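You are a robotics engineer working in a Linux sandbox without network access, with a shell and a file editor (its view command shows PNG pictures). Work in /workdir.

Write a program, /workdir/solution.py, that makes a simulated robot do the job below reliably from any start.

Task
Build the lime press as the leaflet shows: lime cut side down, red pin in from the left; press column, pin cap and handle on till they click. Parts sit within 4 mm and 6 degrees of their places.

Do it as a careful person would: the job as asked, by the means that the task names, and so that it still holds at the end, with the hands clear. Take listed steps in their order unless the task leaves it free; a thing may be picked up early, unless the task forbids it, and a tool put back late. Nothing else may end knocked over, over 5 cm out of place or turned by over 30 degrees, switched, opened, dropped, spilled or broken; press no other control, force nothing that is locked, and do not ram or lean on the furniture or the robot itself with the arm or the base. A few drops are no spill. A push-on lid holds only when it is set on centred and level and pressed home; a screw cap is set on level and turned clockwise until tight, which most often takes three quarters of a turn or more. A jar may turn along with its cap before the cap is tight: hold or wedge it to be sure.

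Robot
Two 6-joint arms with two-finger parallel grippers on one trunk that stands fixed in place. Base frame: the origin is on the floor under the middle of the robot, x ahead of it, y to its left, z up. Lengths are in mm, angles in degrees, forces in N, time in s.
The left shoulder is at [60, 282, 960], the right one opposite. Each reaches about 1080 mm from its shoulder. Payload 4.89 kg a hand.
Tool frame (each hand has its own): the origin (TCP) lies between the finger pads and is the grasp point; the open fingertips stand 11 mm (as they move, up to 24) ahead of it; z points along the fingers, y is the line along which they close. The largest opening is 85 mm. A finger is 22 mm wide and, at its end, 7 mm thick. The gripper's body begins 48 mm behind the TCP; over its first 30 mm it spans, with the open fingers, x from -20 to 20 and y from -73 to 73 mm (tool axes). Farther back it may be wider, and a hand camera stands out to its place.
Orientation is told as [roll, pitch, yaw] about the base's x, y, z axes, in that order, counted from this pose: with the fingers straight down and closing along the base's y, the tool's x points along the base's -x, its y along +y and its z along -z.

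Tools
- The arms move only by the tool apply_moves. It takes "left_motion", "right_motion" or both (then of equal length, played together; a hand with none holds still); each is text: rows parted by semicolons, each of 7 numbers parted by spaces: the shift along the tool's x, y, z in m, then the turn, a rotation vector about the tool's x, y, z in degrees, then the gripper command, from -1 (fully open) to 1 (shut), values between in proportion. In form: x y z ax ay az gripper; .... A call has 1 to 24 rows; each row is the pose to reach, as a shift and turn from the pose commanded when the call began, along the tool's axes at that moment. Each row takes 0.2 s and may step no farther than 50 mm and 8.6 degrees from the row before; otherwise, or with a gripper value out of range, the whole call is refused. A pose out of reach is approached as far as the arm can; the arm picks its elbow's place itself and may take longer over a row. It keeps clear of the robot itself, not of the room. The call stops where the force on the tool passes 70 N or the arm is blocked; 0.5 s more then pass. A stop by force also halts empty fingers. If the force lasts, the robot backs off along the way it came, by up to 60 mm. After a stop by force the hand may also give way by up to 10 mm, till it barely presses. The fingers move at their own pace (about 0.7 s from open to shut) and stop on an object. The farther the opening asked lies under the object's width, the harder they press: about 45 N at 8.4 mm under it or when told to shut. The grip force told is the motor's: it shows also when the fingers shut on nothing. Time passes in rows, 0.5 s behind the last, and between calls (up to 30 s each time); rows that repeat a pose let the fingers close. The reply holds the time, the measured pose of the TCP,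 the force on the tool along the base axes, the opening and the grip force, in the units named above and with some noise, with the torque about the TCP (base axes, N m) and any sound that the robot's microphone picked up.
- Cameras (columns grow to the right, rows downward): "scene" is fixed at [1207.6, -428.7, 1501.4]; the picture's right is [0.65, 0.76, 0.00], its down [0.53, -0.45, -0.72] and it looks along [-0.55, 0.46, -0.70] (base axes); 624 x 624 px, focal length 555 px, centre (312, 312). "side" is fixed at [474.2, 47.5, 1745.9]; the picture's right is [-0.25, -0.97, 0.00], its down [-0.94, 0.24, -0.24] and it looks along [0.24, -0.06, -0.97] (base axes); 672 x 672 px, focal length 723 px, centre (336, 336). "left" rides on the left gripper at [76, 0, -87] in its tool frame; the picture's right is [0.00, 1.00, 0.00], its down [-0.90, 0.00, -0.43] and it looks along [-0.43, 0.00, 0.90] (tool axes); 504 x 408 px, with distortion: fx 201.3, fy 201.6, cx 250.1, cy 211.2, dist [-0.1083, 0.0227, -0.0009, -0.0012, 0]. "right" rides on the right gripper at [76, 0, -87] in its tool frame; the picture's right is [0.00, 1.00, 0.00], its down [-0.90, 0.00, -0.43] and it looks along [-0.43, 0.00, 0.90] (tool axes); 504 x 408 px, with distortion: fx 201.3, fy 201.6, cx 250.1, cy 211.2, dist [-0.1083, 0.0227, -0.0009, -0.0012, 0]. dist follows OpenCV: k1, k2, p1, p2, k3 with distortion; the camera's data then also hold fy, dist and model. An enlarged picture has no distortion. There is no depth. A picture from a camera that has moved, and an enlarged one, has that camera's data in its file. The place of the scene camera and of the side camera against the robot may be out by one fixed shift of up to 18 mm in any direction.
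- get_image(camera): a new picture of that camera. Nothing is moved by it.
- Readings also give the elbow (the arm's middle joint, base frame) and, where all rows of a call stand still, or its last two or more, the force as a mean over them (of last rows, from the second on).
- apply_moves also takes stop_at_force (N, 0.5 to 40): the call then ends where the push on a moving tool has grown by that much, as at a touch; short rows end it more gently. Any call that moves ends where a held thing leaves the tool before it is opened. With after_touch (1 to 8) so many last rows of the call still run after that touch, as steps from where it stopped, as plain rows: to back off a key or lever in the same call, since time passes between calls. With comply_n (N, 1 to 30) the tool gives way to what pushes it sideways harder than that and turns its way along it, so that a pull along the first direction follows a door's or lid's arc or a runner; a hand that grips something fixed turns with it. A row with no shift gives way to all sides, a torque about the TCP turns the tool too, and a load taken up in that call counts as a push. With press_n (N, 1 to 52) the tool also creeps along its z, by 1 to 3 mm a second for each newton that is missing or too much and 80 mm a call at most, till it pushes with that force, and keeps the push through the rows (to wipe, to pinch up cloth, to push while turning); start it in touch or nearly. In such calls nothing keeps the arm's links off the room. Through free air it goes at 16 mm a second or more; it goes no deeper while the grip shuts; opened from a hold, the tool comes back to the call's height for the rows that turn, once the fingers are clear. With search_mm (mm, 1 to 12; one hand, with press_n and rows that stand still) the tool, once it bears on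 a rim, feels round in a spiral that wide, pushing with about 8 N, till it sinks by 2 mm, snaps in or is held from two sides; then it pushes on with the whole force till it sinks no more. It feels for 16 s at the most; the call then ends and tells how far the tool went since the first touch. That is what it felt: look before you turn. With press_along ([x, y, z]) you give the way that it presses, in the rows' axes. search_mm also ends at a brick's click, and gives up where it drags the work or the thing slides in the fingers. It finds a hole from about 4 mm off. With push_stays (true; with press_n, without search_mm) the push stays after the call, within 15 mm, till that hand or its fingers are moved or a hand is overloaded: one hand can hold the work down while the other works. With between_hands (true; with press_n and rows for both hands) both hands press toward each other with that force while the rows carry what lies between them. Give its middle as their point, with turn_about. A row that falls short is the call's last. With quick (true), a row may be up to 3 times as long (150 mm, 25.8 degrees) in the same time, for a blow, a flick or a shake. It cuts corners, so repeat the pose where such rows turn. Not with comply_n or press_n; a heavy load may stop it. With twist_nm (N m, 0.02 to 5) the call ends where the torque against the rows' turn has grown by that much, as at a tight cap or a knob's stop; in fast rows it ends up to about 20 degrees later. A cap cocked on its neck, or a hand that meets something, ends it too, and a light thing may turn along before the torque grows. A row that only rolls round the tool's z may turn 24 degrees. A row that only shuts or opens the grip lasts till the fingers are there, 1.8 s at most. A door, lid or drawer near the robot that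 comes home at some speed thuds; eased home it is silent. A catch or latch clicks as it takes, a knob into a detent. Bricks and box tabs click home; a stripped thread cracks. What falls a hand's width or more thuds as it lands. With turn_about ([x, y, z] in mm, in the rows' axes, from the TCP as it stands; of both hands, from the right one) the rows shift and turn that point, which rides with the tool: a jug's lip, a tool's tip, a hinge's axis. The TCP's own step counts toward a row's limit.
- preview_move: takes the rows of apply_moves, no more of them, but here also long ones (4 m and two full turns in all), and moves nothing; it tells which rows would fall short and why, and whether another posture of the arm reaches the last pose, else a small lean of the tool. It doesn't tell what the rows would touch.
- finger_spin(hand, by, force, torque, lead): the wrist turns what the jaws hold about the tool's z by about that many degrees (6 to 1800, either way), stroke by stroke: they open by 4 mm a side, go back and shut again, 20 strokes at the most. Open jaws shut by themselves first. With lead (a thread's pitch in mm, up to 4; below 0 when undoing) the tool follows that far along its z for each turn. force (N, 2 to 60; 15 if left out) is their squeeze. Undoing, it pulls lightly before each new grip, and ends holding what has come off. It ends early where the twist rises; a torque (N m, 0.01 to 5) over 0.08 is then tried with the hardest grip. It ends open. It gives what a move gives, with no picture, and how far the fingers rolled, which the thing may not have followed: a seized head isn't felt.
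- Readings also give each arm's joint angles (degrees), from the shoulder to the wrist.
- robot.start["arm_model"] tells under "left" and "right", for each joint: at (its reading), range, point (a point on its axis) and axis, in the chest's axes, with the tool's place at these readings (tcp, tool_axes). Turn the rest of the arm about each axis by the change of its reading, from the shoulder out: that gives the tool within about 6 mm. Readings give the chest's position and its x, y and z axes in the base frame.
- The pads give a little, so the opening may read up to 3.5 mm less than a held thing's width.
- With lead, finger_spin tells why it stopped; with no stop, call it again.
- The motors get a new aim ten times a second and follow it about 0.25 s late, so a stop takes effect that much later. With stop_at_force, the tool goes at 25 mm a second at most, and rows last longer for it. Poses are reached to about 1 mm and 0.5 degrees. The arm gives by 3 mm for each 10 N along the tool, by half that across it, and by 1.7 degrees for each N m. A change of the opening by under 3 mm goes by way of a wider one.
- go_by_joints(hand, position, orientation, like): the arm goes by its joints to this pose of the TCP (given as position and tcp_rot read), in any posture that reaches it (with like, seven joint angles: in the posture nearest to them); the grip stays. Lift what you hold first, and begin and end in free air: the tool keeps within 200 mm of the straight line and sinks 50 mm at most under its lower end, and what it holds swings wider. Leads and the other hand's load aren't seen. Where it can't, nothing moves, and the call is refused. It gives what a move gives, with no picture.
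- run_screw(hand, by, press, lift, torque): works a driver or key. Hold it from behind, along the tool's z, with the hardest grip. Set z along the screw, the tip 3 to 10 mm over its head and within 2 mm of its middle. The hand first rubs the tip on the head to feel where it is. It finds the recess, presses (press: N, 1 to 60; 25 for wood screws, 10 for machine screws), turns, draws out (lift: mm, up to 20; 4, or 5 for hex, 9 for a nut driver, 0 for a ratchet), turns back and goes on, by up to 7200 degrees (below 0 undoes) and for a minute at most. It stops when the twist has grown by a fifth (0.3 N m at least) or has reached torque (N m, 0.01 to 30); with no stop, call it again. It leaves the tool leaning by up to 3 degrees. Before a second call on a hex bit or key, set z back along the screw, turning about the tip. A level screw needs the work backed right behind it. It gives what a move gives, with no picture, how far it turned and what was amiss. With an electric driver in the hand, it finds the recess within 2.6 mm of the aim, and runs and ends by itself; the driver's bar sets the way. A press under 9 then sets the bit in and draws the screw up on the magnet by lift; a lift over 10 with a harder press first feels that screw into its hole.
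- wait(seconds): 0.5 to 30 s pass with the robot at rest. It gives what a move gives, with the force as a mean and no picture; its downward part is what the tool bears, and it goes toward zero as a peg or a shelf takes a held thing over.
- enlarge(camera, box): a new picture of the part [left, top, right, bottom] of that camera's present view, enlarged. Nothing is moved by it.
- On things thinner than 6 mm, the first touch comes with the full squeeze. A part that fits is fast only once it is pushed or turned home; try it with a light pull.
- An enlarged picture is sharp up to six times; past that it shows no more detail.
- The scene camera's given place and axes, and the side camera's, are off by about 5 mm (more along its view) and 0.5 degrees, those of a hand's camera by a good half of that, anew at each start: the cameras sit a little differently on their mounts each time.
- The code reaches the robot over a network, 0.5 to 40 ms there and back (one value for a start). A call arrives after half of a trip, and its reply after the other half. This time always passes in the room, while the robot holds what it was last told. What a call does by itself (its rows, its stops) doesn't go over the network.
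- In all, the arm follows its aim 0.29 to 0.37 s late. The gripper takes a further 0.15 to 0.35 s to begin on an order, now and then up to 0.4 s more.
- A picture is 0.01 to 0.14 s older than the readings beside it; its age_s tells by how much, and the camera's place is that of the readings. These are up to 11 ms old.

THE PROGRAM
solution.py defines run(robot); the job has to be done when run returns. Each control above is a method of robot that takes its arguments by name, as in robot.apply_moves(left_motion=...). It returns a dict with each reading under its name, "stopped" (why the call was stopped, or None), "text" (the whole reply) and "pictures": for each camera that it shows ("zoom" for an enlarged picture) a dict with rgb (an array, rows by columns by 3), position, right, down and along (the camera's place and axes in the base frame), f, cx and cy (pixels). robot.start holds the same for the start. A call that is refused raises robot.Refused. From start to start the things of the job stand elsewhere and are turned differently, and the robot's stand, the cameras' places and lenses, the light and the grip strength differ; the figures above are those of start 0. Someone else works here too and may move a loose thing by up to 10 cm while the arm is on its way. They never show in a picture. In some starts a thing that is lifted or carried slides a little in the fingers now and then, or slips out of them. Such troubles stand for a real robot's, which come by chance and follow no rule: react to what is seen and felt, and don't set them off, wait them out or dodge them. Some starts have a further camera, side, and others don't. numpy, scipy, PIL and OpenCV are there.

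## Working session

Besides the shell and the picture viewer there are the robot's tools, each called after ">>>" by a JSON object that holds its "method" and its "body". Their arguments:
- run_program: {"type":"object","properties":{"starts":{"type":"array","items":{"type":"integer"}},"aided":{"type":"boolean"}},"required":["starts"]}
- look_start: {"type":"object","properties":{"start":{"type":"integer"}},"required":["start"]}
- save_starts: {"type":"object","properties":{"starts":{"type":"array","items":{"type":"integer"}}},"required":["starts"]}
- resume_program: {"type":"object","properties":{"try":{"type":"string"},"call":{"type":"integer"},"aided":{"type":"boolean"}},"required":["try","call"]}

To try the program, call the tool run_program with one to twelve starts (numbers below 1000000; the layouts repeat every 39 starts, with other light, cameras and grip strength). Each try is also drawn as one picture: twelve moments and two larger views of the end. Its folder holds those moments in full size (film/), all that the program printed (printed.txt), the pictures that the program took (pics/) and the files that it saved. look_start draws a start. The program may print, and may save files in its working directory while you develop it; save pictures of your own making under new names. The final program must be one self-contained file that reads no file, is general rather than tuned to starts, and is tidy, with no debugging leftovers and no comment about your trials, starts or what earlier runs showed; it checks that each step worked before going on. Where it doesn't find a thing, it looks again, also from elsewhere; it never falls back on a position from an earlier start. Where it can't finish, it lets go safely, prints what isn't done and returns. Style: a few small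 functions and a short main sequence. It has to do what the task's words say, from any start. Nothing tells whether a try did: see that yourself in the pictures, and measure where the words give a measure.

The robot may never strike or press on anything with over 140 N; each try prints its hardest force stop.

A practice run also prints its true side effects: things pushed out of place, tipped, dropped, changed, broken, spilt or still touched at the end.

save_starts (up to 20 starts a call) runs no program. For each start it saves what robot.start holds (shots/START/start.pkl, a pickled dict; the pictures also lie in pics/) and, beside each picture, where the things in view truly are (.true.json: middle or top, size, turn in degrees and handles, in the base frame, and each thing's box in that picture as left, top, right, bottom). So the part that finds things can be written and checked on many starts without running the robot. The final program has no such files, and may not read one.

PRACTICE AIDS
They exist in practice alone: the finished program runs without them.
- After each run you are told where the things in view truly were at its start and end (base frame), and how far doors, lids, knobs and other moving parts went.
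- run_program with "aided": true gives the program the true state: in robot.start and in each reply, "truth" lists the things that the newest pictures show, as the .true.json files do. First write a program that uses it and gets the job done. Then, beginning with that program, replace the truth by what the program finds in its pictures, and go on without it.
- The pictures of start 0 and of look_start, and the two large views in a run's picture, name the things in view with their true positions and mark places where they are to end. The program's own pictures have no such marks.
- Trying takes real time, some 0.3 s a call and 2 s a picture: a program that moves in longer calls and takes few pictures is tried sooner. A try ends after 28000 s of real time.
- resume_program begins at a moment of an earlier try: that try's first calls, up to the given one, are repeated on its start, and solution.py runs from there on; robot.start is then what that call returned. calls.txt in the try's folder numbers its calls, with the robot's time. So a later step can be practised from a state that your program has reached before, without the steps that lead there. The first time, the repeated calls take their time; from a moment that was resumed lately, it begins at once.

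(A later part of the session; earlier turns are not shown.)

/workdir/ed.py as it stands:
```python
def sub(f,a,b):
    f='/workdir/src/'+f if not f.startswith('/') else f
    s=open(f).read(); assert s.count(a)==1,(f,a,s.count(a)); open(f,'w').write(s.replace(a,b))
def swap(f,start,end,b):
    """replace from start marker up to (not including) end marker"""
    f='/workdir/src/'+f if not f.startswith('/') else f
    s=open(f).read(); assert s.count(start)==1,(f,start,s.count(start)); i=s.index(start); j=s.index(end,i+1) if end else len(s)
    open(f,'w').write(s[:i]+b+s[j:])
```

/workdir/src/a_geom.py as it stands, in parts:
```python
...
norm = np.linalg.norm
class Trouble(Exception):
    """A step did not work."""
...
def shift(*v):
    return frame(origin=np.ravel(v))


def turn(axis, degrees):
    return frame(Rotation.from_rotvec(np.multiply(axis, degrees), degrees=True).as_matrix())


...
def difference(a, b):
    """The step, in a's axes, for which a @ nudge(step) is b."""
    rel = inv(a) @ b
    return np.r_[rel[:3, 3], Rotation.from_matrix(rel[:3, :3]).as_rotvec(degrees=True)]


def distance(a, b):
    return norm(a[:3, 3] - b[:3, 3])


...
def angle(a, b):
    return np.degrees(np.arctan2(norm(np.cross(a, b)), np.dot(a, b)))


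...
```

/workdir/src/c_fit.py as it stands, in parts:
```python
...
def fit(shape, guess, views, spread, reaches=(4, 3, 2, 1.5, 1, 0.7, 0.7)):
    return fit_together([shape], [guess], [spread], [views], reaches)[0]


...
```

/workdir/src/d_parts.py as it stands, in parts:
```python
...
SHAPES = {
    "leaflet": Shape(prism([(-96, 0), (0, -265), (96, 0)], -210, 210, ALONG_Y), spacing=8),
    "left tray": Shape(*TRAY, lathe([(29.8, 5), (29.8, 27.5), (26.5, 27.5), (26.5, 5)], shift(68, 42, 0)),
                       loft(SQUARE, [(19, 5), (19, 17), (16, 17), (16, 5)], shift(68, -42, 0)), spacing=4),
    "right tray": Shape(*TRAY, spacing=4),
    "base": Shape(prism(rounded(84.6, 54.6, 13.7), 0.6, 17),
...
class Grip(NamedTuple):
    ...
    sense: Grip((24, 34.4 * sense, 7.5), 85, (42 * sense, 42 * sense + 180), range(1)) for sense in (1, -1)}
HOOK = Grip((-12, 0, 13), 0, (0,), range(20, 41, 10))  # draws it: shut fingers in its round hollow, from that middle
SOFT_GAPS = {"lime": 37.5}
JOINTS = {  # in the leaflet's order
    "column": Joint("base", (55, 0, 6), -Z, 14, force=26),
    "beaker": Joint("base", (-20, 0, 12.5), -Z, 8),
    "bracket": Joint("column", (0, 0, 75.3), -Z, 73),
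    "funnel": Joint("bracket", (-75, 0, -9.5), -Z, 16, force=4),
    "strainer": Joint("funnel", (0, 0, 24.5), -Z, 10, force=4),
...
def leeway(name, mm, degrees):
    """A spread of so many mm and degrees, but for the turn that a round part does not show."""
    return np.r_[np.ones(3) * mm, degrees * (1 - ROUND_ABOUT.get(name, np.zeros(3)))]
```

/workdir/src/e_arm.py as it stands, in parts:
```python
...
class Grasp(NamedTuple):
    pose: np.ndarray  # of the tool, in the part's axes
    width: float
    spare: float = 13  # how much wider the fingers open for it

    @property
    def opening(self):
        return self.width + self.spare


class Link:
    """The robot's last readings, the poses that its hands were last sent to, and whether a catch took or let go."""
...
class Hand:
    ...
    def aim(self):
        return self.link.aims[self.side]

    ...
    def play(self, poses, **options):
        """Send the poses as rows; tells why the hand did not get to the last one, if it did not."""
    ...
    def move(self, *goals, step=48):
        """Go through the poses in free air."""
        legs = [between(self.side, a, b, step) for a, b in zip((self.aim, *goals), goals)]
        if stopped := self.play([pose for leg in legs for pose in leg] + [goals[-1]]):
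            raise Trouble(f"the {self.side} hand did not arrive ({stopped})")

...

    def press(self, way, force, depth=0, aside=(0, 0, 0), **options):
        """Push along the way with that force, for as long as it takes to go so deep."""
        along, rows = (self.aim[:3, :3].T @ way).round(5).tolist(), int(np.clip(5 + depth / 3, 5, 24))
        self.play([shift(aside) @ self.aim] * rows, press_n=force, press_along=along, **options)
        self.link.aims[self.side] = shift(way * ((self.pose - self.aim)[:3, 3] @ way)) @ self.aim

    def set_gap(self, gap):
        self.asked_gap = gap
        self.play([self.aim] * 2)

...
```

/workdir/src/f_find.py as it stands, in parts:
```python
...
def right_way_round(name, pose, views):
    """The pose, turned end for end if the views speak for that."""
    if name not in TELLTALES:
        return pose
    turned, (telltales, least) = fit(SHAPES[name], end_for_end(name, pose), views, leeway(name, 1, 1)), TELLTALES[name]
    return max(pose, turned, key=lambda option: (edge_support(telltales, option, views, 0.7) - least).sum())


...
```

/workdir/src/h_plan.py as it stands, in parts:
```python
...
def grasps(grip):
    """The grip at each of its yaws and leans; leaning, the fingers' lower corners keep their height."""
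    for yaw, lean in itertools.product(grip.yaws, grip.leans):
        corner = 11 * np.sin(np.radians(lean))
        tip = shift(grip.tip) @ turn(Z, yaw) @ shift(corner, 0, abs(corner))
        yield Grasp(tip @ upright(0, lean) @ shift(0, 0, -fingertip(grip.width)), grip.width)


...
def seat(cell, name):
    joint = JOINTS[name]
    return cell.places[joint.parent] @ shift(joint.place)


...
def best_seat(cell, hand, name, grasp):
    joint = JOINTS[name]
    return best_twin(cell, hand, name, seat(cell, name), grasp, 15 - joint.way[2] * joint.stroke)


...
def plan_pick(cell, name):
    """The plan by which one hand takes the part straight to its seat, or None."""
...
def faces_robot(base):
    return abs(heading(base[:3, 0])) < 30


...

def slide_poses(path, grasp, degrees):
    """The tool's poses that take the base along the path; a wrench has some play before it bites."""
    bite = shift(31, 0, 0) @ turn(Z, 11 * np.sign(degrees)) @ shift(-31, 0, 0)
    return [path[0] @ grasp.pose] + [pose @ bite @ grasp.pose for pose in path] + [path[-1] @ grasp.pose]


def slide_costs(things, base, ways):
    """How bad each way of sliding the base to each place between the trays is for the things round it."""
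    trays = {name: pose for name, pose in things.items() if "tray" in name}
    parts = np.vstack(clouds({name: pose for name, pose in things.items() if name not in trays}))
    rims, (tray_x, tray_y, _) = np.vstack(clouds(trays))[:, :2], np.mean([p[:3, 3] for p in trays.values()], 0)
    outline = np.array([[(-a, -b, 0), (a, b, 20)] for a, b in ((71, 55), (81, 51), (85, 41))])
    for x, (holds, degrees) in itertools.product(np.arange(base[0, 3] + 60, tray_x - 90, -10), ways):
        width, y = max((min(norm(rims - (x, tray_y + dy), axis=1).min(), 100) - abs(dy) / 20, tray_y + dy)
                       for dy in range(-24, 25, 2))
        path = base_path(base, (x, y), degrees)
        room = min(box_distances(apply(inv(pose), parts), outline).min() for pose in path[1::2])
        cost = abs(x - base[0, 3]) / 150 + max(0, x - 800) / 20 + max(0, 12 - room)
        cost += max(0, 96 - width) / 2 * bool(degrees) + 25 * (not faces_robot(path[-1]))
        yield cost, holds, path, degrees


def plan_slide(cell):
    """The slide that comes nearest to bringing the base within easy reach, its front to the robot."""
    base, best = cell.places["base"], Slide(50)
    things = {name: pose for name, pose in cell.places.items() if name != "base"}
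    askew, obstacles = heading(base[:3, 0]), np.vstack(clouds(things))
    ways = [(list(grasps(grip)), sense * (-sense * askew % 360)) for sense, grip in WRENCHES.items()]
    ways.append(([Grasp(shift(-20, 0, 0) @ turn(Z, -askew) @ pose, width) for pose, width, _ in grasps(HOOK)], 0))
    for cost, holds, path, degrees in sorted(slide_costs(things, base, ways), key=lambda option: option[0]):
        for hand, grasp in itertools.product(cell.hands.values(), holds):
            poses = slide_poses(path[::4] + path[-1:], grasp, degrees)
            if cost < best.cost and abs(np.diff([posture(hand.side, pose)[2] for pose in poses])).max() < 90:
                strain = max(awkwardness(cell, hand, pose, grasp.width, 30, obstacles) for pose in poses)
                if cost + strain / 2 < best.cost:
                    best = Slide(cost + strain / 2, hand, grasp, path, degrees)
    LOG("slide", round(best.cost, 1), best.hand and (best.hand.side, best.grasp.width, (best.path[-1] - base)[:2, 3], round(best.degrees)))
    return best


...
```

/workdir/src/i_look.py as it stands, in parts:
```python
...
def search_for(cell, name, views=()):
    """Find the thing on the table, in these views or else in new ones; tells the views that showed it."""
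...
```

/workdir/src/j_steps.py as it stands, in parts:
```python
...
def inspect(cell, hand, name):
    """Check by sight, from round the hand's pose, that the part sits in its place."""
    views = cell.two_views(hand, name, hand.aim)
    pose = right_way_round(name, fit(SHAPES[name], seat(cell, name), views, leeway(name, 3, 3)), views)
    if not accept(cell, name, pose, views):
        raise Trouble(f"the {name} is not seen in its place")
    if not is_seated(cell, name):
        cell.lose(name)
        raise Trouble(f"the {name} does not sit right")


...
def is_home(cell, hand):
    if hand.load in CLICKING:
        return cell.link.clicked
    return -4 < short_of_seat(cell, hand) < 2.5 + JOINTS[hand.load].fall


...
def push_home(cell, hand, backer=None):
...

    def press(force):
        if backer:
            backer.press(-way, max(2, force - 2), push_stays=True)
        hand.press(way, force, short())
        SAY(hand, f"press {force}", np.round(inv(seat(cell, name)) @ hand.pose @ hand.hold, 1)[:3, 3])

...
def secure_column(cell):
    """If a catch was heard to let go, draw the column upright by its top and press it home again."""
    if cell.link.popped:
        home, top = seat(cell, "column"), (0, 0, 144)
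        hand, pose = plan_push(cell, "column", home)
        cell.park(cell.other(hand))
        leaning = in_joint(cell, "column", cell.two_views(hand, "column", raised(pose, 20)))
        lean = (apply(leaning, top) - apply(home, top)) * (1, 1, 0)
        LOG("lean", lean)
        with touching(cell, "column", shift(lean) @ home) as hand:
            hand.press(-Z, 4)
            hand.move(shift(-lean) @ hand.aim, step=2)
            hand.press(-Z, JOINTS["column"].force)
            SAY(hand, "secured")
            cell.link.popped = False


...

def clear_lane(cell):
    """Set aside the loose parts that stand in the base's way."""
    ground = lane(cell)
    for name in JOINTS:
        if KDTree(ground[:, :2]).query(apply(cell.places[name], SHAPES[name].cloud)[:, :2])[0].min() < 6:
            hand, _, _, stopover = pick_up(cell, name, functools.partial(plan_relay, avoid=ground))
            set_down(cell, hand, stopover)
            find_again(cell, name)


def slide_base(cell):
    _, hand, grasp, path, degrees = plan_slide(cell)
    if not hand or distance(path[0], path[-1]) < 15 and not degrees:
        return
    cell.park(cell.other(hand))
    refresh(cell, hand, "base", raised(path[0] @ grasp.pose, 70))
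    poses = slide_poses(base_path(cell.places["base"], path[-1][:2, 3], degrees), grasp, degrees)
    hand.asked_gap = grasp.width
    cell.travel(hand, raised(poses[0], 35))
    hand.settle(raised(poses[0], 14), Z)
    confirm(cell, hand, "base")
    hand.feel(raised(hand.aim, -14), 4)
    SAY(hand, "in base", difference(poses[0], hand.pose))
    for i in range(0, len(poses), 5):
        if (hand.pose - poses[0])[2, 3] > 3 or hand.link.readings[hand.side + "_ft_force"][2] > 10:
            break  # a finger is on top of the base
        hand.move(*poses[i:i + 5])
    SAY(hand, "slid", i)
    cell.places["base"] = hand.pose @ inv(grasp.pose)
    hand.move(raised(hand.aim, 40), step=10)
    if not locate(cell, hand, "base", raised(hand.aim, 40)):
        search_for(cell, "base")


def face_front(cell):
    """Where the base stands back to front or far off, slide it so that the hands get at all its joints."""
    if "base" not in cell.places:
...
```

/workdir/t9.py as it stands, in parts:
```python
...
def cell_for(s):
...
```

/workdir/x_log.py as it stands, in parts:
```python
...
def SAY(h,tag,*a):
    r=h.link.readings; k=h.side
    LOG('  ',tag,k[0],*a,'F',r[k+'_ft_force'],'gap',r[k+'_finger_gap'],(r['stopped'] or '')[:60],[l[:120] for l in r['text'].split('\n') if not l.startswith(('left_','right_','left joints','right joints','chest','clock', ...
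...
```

```bash
cd /workdir && cat > /tmp/p.py <<'EOF'
from ed import *
sub('d_parts.py','''HOOK = Grip((-12, 0, 13), 0, (0,), range(20, 41, 10))  # draws it: shut fingers in its round hollow, from that middle
''','''HOOK = Grip((-2, 0, 8), 0, (0,), range(0, 56, 5))  # draws it: shut fingers in its socket, from the socket's middle
''')
sub('h_plan.py','''    ways.append(([Grasp(shift(-20, 0, 0) @ turn(Z, -askew) @ pose, width) for pose, width, _ in grasps(HOOK)], 0))
''','''    socket = shift(JOINTS["column"].place[0], 0, 0) @ turn(Z, -90 * round(askew / 90))
    ways.append(([grasp._replace(pose=socket @ grasp.pose) for grasp in grasps(HOOK)], 0))
''')
swap('h_plan.py','def slide_poses','def slide_costs','''def slide_poses(path, grasp, degrees):
    """The tool's poses that take the base along the path; the fingers have some play before they bite."""
    bite = shift(31, 0, 0) @ turn(Z, 11 * np.sign(degrees)) @ shift(-31, 0, 0)
    bitten = [pose @ bite if degrees else shift(-6, 0, 0) @ pose for pose in path]
    return [pose @ grasp.pose for pose in (path[0], *bitten, path[-1])]


''')
sub('j_steps.py','''def slide_base(cell):
    _, hand, grasp, path, degrees = plan_slide(cell)
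    if not hand or distance(path[0], path[-1]) < 15 and not degrees:
        return
''','''def slide_base(cell):
    """Draw or turn the base over the table, if that is of use; tells whether it was."""
    _, hand, grasp, path, degrees = plan_slide(cell)
    if not hand or distance(path[0], path[-1]) < 15 and not degrees:
        return False
''')
sub('j_steps.py','''        search_for(cell, "base")


def face_front''','''        search_for(cell, "base")
    return True


def face_front''')
sub('j_steps.py','''        clear_lane(cell)
        slide_base(cell)
    if not faces_robot(cell.places["base"]) or cell.places["base"][0, 3] > 845:
        slide_base(cell)
''','''        clear_lane(cell)
    for _ in range(3):
        if faces_robot(cell.places["base"]) and cell.places["base"][0, 3] < 845 or not slide_base(cell):
            break
''')
# strainer verdict, column check, home tolerance, giving way
sub('j_steps.py','''    pose = right_way_round(name, fit(SHAPES[name], seat(cell, name), views, leeway(name, 3, 3)), views)
''','''    pose = fit(SHAPES[name], seat(cell, name), views, leeway(name, 3, 3))
    if name in cell.last_seen:  # it may have turned over
        pose = right_way_round(name, pose, views)
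''')
sub('j_steps.py','''            SAY(hand, "secured")
            cell.link.popped = False
''','''            SAY(hand, "secured", cell.link.clicked)
        if norm(lean) > 3 and not cell.link.clicked:
            raise Trouble("the column did not click home again")
        cell.link.popped = False
''')
sub('j_steps.py','< 2.5 + JOINTS[hand.load].fall','< 3.5 + JOINTS[hand.load].fall')
swap('e_arm.py','    def press(','    def set_gap','''    def press(self, way, force, depth=0, aside=(0, 0, 0), **options):
        """Push along the way with that force for as long as it takes to go so deep, yielding to a push across it."""
        along, rows = (self.aim[:3, :3].T @ way).round(5).tolist(), int(np.clip(5 + depth / 3, 5, 24))
        goal = shift(aside + 0.1 * np.cross(np.cross(way, self.force), way)) @ self.aim
        self.play([goal] * rows, press_n=force, press_along=along, **options)
        self.link.aims[self.side] = shift(way * ((self.pose - self.aim)[:3, 3] @ way)) @ self.aim

''')
sub('e_arm.py','''    @property
    def grasp(self):''','''    @property
    def force(self):
        return self.link.readings[self.side + "_ft_force"]

    @property
    def grasp(self):''')
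sub('j_steps.py','hand.link.readings[hand.side + "_ft_force"][2] > 10:','hand.force[2] > 25:')
sub('j_steps.py','''        hand.move(*poses[i:i + 5])
''','''        hand.move(*poses[i:i + 5])
        SAY(hand, "sliding", difference(poses[i:i + 5][-1], hand.pose))
''')
sub('j_steps.py','(hand.pose - poses[0])[2, 3] > 3 or','(hand.pose - poses[0])[2, 3] > 5 or')
EOF
python3 - < /tmp/p.py; cat > /tmp/a.py <<'EOF'
from t9 import *
def far(x):
    c=cell_for(27); c.places['base'][0,3]=x; c.places['base'][1,3]=-16; out='%d '%x
    s=plan_slide(c)
    if s.hand: out+=f"SLIDE {s.cost:.1f} {s.hand.side[0]} lean {angle((s.path[0]@s.grasp.pose)[:3,2],-Z):.0f} {(s.path[-1]-s.path[0])[:2,3].round()}"
    for n in JOINTS:
        p=plan_pick(c,n)
        if p: b=best_seat(c,p.hand,n,p.grasp); out+=f' {n[:3]} {p.hand.side[0]}{angle((b[1]@p.grasp.pose)[:3,2],-Z):2.0f} {b[0]:<2.0f}'
        else: out+=' '+n.upper()
        c.places[n]=seat(c,n)
    return out
from multiprocessing import Pool
for o in Pool(2).imap(far,[963,980,1000,1020]): print(o)
EOF
PYTHONPATH=.:$PYTHONPATH python3 /tmp/a.py
```

```text
963 SLIDE 10.9 r lean 40 [-30. -19.] col r40 8  bea r20 3  BRACKET fun r20 4  str r30 2  lim r30 3  lev r40 5  pin l40 6  cap r51 9  han r18 1 
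980  COLUMN bea r30 3  BRACKET fun r30 3  str r30 3  lim r30 4  lev r40 6  pin l40 8  cap r51 11 han r20 1 
1000  COLUMN bea r30 4  BRACKET fun r30 5  str r30 5  lim r30 5  LEVER pin l51 10 CAP han r25 2 
1020  COLUMN bea r40 5  BRACKET fun r40 5  str r40 5  lim r40 6  LEVER pin l64 15 CAP han r25 3 
```

```bash
cd /workdir && wc -l src/*.py && cat src/g_cell.py src/h_plan.py
```

```text
   82 src/a_geom.py
  102 src/b_shape.py
  208 src/c_fit.py
  125 src/d_parts.py
  224 src/e_arm.py
  196 src/f_find.py
  122 src/g_cell.py
  258 src/h_plan.py
  237 src/i_look.py
  377 src/j_steps.py
 1931 total


# ---------------------------------------------------------------- the robot among the things

ROOM = 12  # mm kept free round a travelling hand
PARKING = {side: shift(360, 285 * sign, 1100) @ DOWN for side, sign in SIDES.items()}


def box_distances(points, boxes):
    """How near the points come to each of the boxes, up to 30 mm."""
    points = points[((points > boxes.min((0, 1)) - 30) & (points < boxes.max((0, 1)) + 30)).all(1), None]
    outside = np.maximum(np.maximum(boxes[:, 0] - points, points - boxes[:, 1]), 0)
    return norm(outside, axis=2).min(0, initial=30)


def clouds(things):
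    return [apply(pose, SHAPES[name].cloud) for name, pose in things.items()]


class Cell:
    """The robot and what is known of the things round it."""

    def __init__(self, robot):
        self.link = Link(robot)
        self.hands = {side: Hand(self.link, side) for side in SIDES}
        self.mounts = {side: np.zeros(6) for side in SIDES}
        self.woods = {side: WOOD for side in SIDES}
        self.places = {}  # the poses of the things at rest
        self.sources = {}  # where the parts lay when they were taken
        self.last_seen = {}  # where the things were that have to be looked for
        self.failed = []  # the tool's poses in which it did not get hold of a part
        self.built = ["base"]
        self.table = 0
        self.surveys = 0

    @property
    def missing(self):
        return [name for name in JOINTS if name not in self.built]

    def other(self, hand):
        return next(h for h in self.hands.values() if h is not hand)

    def things(self):
        return {**self.places, **{h.load: h.pose @ h.hold for h in self.hands.values() if h.load}}

    def lose(self, name):
        self.last_seen[name] = self.places.pop(name)

    def between_trays(self):
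        return np.mean([self.places[side + " tray"][:3, 3] for side in SIDES], 0)

    def view(self, hand, picture, name=None):
        """The picture as a view of the named thing, which the hands and the other things may hide."""
        view = View(hand.side, picture, self.mounts, self.woods)
        bodies = [(hand_shape(round(self.other(hand).gap)), self.other(hand).pose)]
        bodies += [(SHAPES[n], pose) for n, pose in self.things().items() if name and n != name]
        screens = [apply(pose, shape.triangles) for shape, pose in bodies
                   if view.covers(view.project(apply(pose, shape.cloud))).any()]
        fingers = apply(hand.pose, hand_shape(round(hand.gap)).triangles[:FINGER_TRIANGLES])
        view.screens = np.concatenate([fingers, *screens])
        return view

    def look(self, hand, name):
        return self.view(hand, hand.picture(apply(self.things()[name], SHAPES[name].points)), name)

    def obstacles(self, hand):
        """Points on the other hand and on all things but this hand's load."""
        other = self.other(hand)
        things = {name: pose for name, pose in self.things().items() if name != hand.load}
        return np.vstack([apply(other.pose, hand_shape(round(other.gap)).cloud), *clouds(things)])

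    def clearances(self, hand, pose, boxes, obstacles):
        """How near each of the boxes (in the tool frame), and last the wrist, comes to the obstacles or the table."""
        local = apply(inv(pose), obstacles)
        lowest = pose[2, 3] + (boxes * pose[2, :3]).min(1).sum(1) - self.table
        wrist = min(norm(obstacles[::5] - joint, axis=1).min() for joint in wrist_joints(hand.side, pose)) - 65
        return np.r_[np.minimum(box_distances(local, boxes), lowest), wrist]

    def blocked(self, hand, poses):
        """For each pose, whether the hand or its load would come too near to anything there."""
        boxes = np.concatenate([hand_boxes(hand.gap), hand_boxes(hand.gap if hand.load else hand.asked_gap)])
        if hand.load:
            load = apply(hand.hold, SHAPES[hand.load].points)
            boxes = np.concatenate([boxes, [(load.min(0), load.max(0))]])
        obstacles = self.obstacles(hand)
        return np.array([self.clearances(hand, pose, boxes, obstacles).min() < ROOM for pose in poses])

    def vantage(self, hand, pose):
        """The pose, raised till the hand is free and drawn in till the arm reaches it."""
        for rise in range(0, 300, 8):
            if not self.blocked(hand, [hand.within_reach(raised(pose, rise))]):
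                return hand.within_reach(raised(pose, rise))
        raise Trouble(f"no room for the {hand.side} hand")

    def travel(self, hand, goal):
        """Go to the goal, rising over what stands in the way; a load is carried slowly and no higher than needed."""
        line = [hand.aim, *between(hand.side, hand.aim, goal, 24 if hand.load else 46)]
        heights = np.array([pose[2, 3] for pose in line])
        if hand.load:
            heights[1:-1] = heights.min()
        for _ in range(40):
            heights = np.minimum(np.maximum.accumulate(heights), np.maximum.accumulate(heights[::-1])[::-1])
            path = [hand.within_reach(raised(pose, height - pose[2, 3]), 4) for pose, height in zip(line, heights)]
            blocked = self.blocked(hand, path)
            if not blocked.any():
                tops = [raised(pose, top - pose[2, 3]) for pose, top in zip(path, maximum_filter1d(heights, 3))]
                return hand.move(*[hand.within_reach(pose, 4) for pose in tops[:1] + tops + tops[-1:]], goal)
            heights += 10 * blocked
        raise Trouble(f"no way for the {hand.side} hand")

    def park(self, hand):
        if distance(hand.pose, PARKING[hand.side]) > 20:
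            self.travel(hand, PARKING[hand.side])

    def two_views(self, hand, name, pose):
        """Views of the thing from both sides of that pose of the hand."""
        sides = sorted((pose @ shift(0, y, 0) for y in (50, -50)), key=lambda p: distance(p, hand.pose))
        views = []
        for side in sides:
            self.travel(hand, self.vantage(hand, side))
            views.append(self.look(hand, name))
        return views


# ---------------------------------------------------------------- choosing grasps

class Plan(NamedTuple):
    hand: Hand
    grasp: Grasp
    part: np.ndarray  # the twin of the part's pose that the grasp is meant for
    stopover: np.ndarray = None  # the tool's pose in which it sets the part down, unless it takes it to its seat


class Slide(NamedTuple):
    cost: float
    hand: Hand = None
    grasp: Grasp = None
    path: list = ()  # of the base
    degrees: float = 0


def grasps(grip):
    """The grip at each of its yaws and leans; leaning, the fingers' lower corners keep their height."""
    for yaw, lean in itertools.product(grip.yaws, grip.leans):
        corner = 11 * np.sin(np.radians(lean))
        tip = shift(grip.tip) @ turn(Z, yaw) @ shift(corner, 0, abs(corner))
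        yield Grasp(tip @ upright(0, lean) @ shift(0, 0, -fingertip(grip.width)), grip.width)


def awkwardness(cell, hand, pose, gap, rise, obstacles):
    """How bad a pose is to take or leave a part in, coming from that much higher; over 100 where it won't do."""
    slant, spare = np.degrees(np.arccos(np.clip(-pose[2, 2], -1, 1))), 1 if hand.load else 6
    if slant > 73 or not (hand.reaches(pose, spare + 3) and hand.reaches(raised(pose, rise), spare)):
        return np.inf
    room = cell.clearances(hand, pose, hand_boxes(gap), obstacles)
    tips, fingers, rest = room[:2].min(), room[2:6].min(), room[6:].min()
    stretch, _, roll = posture(hand.side, pose)
    crowding = np.maximum(0, [4 - tips, 6 - fingers, (20 - rest) / 3]) ** 2 / 4
    apart = norm(wrist_joints(hand.side, pose)[:, :2] - PARKING[cell.other(hand).side][:2, 3], axis=1).min()
    strain = (max(0, stretch - 740) / 28) ** 2 + (max(0, 220 - apart) / 10) ** 2 + (roll / 120) ** 2
    strain += (slant / 20) ** 2 + max(0, -SIDES[hand.side] * pose[1, 3] - 80) / 40
    failures = sum(distance(pose, failed) < 25 and angle(pose[:3, 0], failed[:3, 0]) < 40 for failed in cell.failed)
    return strain + crowding.sum() + 12 * failures + 100 * (room.min() <= 0 or rest < 3)


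def seat(cell, name):
    joint = JOINTS[name]
    return cell.places[joint.parent] @ shift(joint.place)


def is_seated(cell, name):
    miss = min((difference(seat(cell, name) @ twin, cell.places[name]) for twin in twins(name)), key=norm)
    return norm(miss[:3]) < 3.5 and norm(miss[3:] * leeway(name, 1, 1)[3:]) < 5.5


def way_in(cell, name):
    joint = JOINTS[name]
    return cell.places[joint.parent][:3, :3] @ joint.way


def best_twin(cell, hand, name, pose, grasp, rise, obstacles=None):
    """Of the part's poses that equal this one, the least awkward for that grasp: its awkwardness and the pose."""
    obstacles = np.vstack(clouds({**cell.places, name: pose})) if obstacles is None else obstacles
    options = [pose @ twin for twin in twins(name)]
    costs = [awkwardness(cell, hand, option @ grasp.pose, grasp.opening, rise, obstacles) for option in options]
    return min(costs), options[np.argmin(costs)]


def fouls_press(cell, tool, width):
    """Whether the fingers, shut to that width in that pose of the tool, would touch what has been built."""
    built = np.vstack(clouds({name: cell.places[name] for name in cell.built}))
    return box_distances(apply(inv(tool), built), hand_boxes(width)[:4]).min() <= 0


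def best_seat(cell, hand, name, grasp):
    joint = JOINTS[name]
    return best_twin(cell, hand, name, seat(cell, name), grasp, 15 - joint.way[2] * joint.stroke)


def hands_for(cell, name):
    return [cell.hands[side] for side in {"pin": ["left"], "cap": ["right"]}.get(name, SIDES)]


def plan_pick(cell, name):
    """The plan by which one hand takes the part straight to its seat, or None."""
    least, plan = 60, None
    for hand, grasp in itertools.product(hands_for(cell, name), grasps(GRIPS[name])):
        cost, pose = best_twin(cell, hand, name, cell.places[name], grasp, 45)
        if cost < least and not fouls_press(cell, pose @ grasp.pose, grasp.width):
            if (cost := cost + best_seat(cell, hand, name, grasp)[0]) < least:
                least, plan = cost, Plan(hand, grasp, pose)
    LOG("plan", name, plan and (plan.hand.side, round(float(least), 1), round(angle((plan.part @ plan.grasp.pose)[:3, 2], -Z))))
    return plan


def pinches(name):
    """Grasps from all round the part, each with a cost for how little of the pads would touch it."""
    flips, corners = ((0,), (0,)) if name in ROUND_ABOUT else ((0, 180), (0, -7, 7))
    for across, width, middles in PINCHES[name]:
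        for middle, flip, corner, lean in itertools.product(middles, flips, corners, range(0, 360, 10)):
            line = frame(Rotation.align_vectors([across], [Y])[0].as_matrix(), middle) @ turn(Z, flip) @ turn(Y, lean)
            back = shift(corner, 0, 6 - abs(corner) / 3 - fingertip(width))
            x, y, z = apply(inv(line @ back), SHAPES[name].cloud).T
            proud = abs(y[(abs(x) < 11) & (abs(y) < width / 2 + 10) & (z < fingertip(width))]) - width / 2
            if (proud > -1.5).sum() > 5 and proud.max() < 1.5:
                for cant in (0,) if width > 7 else (0, -12, 12):  # a rim can be pinched a little askew
                    weakness = 60 / (proud > -1.5).sum() + 10 * (width < 7) + abs(cant) + abs(corner)
                    yield weakness, Grasp(line @ turn(X, cant) @ back, width)


def tilt(name, ups):
    """How far the part is from lying as it has to go in, with these of its directions up."""
    axis = ROUND_ABOUT.get(name, Z)
    return abs(np.degrees(np.arccos((ups @ axis).clip(-1, 1))) - angle(axis, Z))


@functools.cache
def toppling(name):
    """Directions all round the part, and the tilt at which it comes to rest when it is let go with each of them up."""
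    z, points = np.linspace(-1, 1, 4000), SHAPES[name].points[::3] - SHAPES[name].cloud.mean(0)
    around = np.arange(len(z)) * np.pi * (3 - 5 ** 0.5)
    ups = KDTree(np.c_[np.sqrt(1 - z * z) * np.cos(around), np.sqrt(1 - z * z) * np.sin(around), z])
    heights, near = -(ups.data @ points.T).min(1), ups.query(ups.data, 30)[1]
    lower = near[np.arange(len(z)), heights[near].argmin(1)]
    for _ in range(6):
        lower = lower[lower]
    return ups, tilt(name, ups.data[lower])


LEANING = np.array([upright(0, lean) @ turn(X, cant) for lean in range(-70, 71, 5) for cant in (0, -40, 40)])


def landings(name, grasp, lying):
    """Poses of the tool that set the part down on the origin, each with a cost for how askew it will lie."""
    parts, ups, (directions, rests) = LEANING @ inv(grasp.pose), LEANING[:, 2, :3], toppling(name)
    feet = (SHAPES[name].points[::4] @ parts[:, 2, :3].T).min(0) + parts[:, 2, 3]
    falls = np.maximum(0, feet + 4 - (hand_boxes(grasp.opening) * ups[:, None, None]).min(2).sum(2).min(1))
    ends = rests[directions.query(parts[:, 2, :3], 12)[1]]
    futile = ((ends > 35) * (40 + 150 * (abs(ends - tilt(name, lying[2, :3])) < 20))).mean(1)
    costs = 1.3 * tilt(name, parts[:, 2, :3]) + futile + falls / 12
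    costs += 8 * np.arccos(-ups[:, 2]) ** 2 + 12 * abs(ups[:, 1])
    costs[falls > (25 if name == "lime" else 3)] = np.inf  # to tip onto its cut side, the lime has to fall a little
    return [(costs[i], shift(*-apply(parts[i], SHAPES[name].middle)[:2], falls[i] - feet[i]) @ LEANING[i])
            for i in np.argsort(costs)[:5]]


def free_spots(cell, name, standing):
    """The best spots on the table or in a tray to set the part down on, each with a cost."""
    spots, floors = [], KDTree(np.vstack(clouds({n: p for n, p in cell.places.items() if "tray" in n}))[:, :2])
    for x, y in itertools.product(range(-120, 106, 15), range(-400, 401, 20)):
        spot = cell.between_trays() + (x, y, 0)
        room = standing.query(spot[:2])[0]
        stretch = min(posture(hand.side, shift(spot) @ DOWN)[0] for hand in hands_for(cell, name))
        cost = (max(0, 80 - room) + max(0, -60 - x)) / 8 + abs(spot[1]) / 100 + max(0, stretch - 740) / 4
        spots += [(cost, spot + 5 * Z * (floors.query(spot[:2])[0] < 8))] * int(room > 25)
    chosen = []
    for cost, spot in sorted(spots, key=lambda pair: pair[0]):
        if all(norm(spot - other) > 35 for _, other in chosen):
            chosen.append((cost, spot))
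    return chosen[:16]


def plan_relay(cell, name, avoid=np.zeros((0, 3))):
    """The plan that sets the part down on a spot free of things and of those points, nearly as it has to go in."""
    options, least, plan = [], np.inf, None
    everything = np.vstack(clouds(cell.places))
    for spare in (13, 6):
        for (weakness, grasp), hand in itertools.product(pinches(name), cell.hands.values()):
            cost, pose = best_twin(cell, hand, name, cell.places[name], grasp._replace(spare=spare), 45, everything)
            if cost < 40 and not fouls_press(cell, pose @ grasp.pose, grasp.width):
                options += [(cost + weakness + askew, Plan(hand, grasp._replace(spare=spare), pose, landing))
                            for askew, landing in landings(name, grasp, pose)]
        if options:
            break
    obstacles = np.vstack(clouds({other: pose for other, pose in cell.places.items() if other != name}))
    standing = KDTree(np.vstack([obstacles[obstacles[:, 2] > cell.table + 8], avoid])[:, :2])
    spots, outline, front = free_spots(cell, name, standing), SHAPES[name].cloud[::8], ROUND_ABOUT.get(name, X)
    for cost, (hand, grasp, pose, landing) in sorted(options, key=lambda pair: pair[0])[:300]:
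        for tool in (turn(Z, yaw) @ landing for yaw in range(0, 360, 15)):
            part = tool @ inv(grasp.pose)
            turned = angle(part[:3, :3] @ front, seat(cell, name)[:3, :3] @ front) / 10 * (1 - front[2])
            for extra, spot in itertools.takewhile(lambda pair: cost + turned + pair[0] < least, spots):
                if standing.query((apply(part, outline) + spot)[:, :2], distance_upper_bound=8)[0].min() > 8:
                    strain = awkwardness(cell, hand, shift(spot) @ tool, grasp.opening, 40, obstacles)
                    if strain < min(40, least - cost - turned - extra):
                        least, plan = cost + turned + extra + strain, Plan(hand, grasp, pose, shift(spot) @ tool)
    if not plan:
        cell.lose(name)
        raise Trouble(f"no hand can take the {name} as it lies")
    LOG("relay", name, plan.hand.side, round(least), "w", plan.grasp.width, "lean", round(angle((plan.part @ plan.grasp.pose)[:3, 2], -Z)), round(angle(plan.stopover[:3, 2], -Z)), "to", (plan.stopover @ inv(plan.grasp.pose))[:3, 3], "up", (plan.stopover @ inv(plan.grasp.pose))[2, :3])
    return plan


def plan_push(cell, name, place):
    """The hand and its pose from which to push on a part that is in."""
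    options = [(*best_twin(cell, hand, name, place, grasp, 15), hand, grasp)
               for hand, grasp in itertools.product(hands_for(cell, name), grasps(PUSHES[name]))]
    cost, pose, hand, grasp = min(options, key=lambda option: option[0])
    if cost > 100:
        raise Trouble(f"no hand can push on the {name}")
    return hand, pose @ grasp.pose


def faces_robot(base):
    return abs(heading(base[:3, 0])) < 30


def base_path(base, middle, degrees):
    """Poses of the base as it is drawn to that middle and then turned."""
    draw = np.r_[middle - base[:2, 3], 0]
    drawn = [shift(share * draw) @ base for share in np.linspace(0, 1, int(norm(draw) / 8) + 2)]
    return drawn + [drawn[-1] @ turn(Z, a) for a in np.linspace(0, degrees, int(abs(degrees) / 4) + 1)[1:]]


def slide_poses(path, grasp, degrees):
    """The tool's poses that take the base along the path; the fingers have some play before they bite."""
    bite = shift(31, 0, 0) @ turn(Z, 11 * np.sign(degrees)) @ shift(-31, 0, 0)
    bitten = [pose @ bite if degrees else shift(-6, 0, 0) @ pose for pose in path]
    return [pose @ grasp.pose for pose in (path[0], *bitten, path[-1])]


def slide_costs(things, base, ways):
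    """How bad each way of sliding the base to each place between the trays is for the things round it."""
    trays = {name: pose for name, pose in things.items() if "tray" in name}
    parts = np.vstack(clouds({name: pose for name, pose in things.items() if name not in trays}))
    rims, (tray_x, tray_y, _) = np.vstack(clouds(trays))[:, :2], np.mean([p[:3, 3] for p in trays.values()], 0)
    outline = np.array([[(-a, -b, 0), (a, b, 20)] for a, b in ((71, 55), (81, 51), (85, 41))])
    for x, (holds, degrees) in itertools.product(np.arange(base[0, 3] + 60, tray_x - 90, -10), ways):
        width, y = max((min(norm(rims - (x, tray_y + dy), axis=1).min(), 100) - abs(dy) / 20, tray_y + dy)
                       for dy in range(-24, 25, 2))
        path = base_path(base, (x, y), degrees)
        room = min(box_distances(apply(inv(pose), parts), outline).min() for pose in path[1::2])
        cost = abs(x - base[0, 3]) / 150 + max(0, x - 800) / 20 + max(0, 12 - room)
        cost += max(0, 96 - width) / 2 * bool(degrees) + 25 * (not faces_robot(path[-1]))
        yield cost, holds, path, degrees


def plan_slide(cell):
    """The slide that comes nearest to bringing the base within easy reach, its front to the robot."""
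    base, best = cell.places["base"], Slide(50)
    things = {name: pose for name, pose in cell.places.items() if name != "base"}
    askew, obstacles = heading(base[:3, 0]), np.vstack(clouds(things))
    ways = [(list(grasps(grip)), sense * (-sense * askew % 360)) for sense, grip in WRENCHES.items()]
    socket = shift(JOINTS["column"].place[0], 0, 0) @ turn(Z, -90 * round(askew / 90))
    ways.append(([grasp._replace(pose=socket @ grasp.pose) for grasp in grasps(HOOK)], 0))
    for cost, holds, path, degrees in sorted(slide_costs(things, base, ways), key=lambda option: option[0]):
        for hand, grasp in itertools.product(cell.hands.values(), holds):
            poses = slide_poses(path[::4] + path[-1:], grasp, degrees)
            if cost < best.cost and abs(np.diff([posture(hand.side, pose)[2] for pose in poses])).max() < 90:
                strain = max(awkwardness(cell, hand, pose, grasp.width, 30, obstacles) for pose in poses)
                if cost + strain / 2 < best.cost:
                    best = Slide(cost + strain / 2, hand, grasp, path, degrees)
    LOG("slide", round(best.cost, 1), best.hand and (best.hand.side, best.grasp.width, (best.path[-1] - base)[:2, 3], round(best.degrees)))
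    return best


def lane(cell):
    """Points all over the ground that the base needs to be drawn near and turned."""
    start, end = cell.places["base"][:3, 3], cell.between_trays() - 80 * X
    return np.vstack([middle + lattice(X, Y, 92, 8) for middle in np.linspace(start, end, 6)])
```

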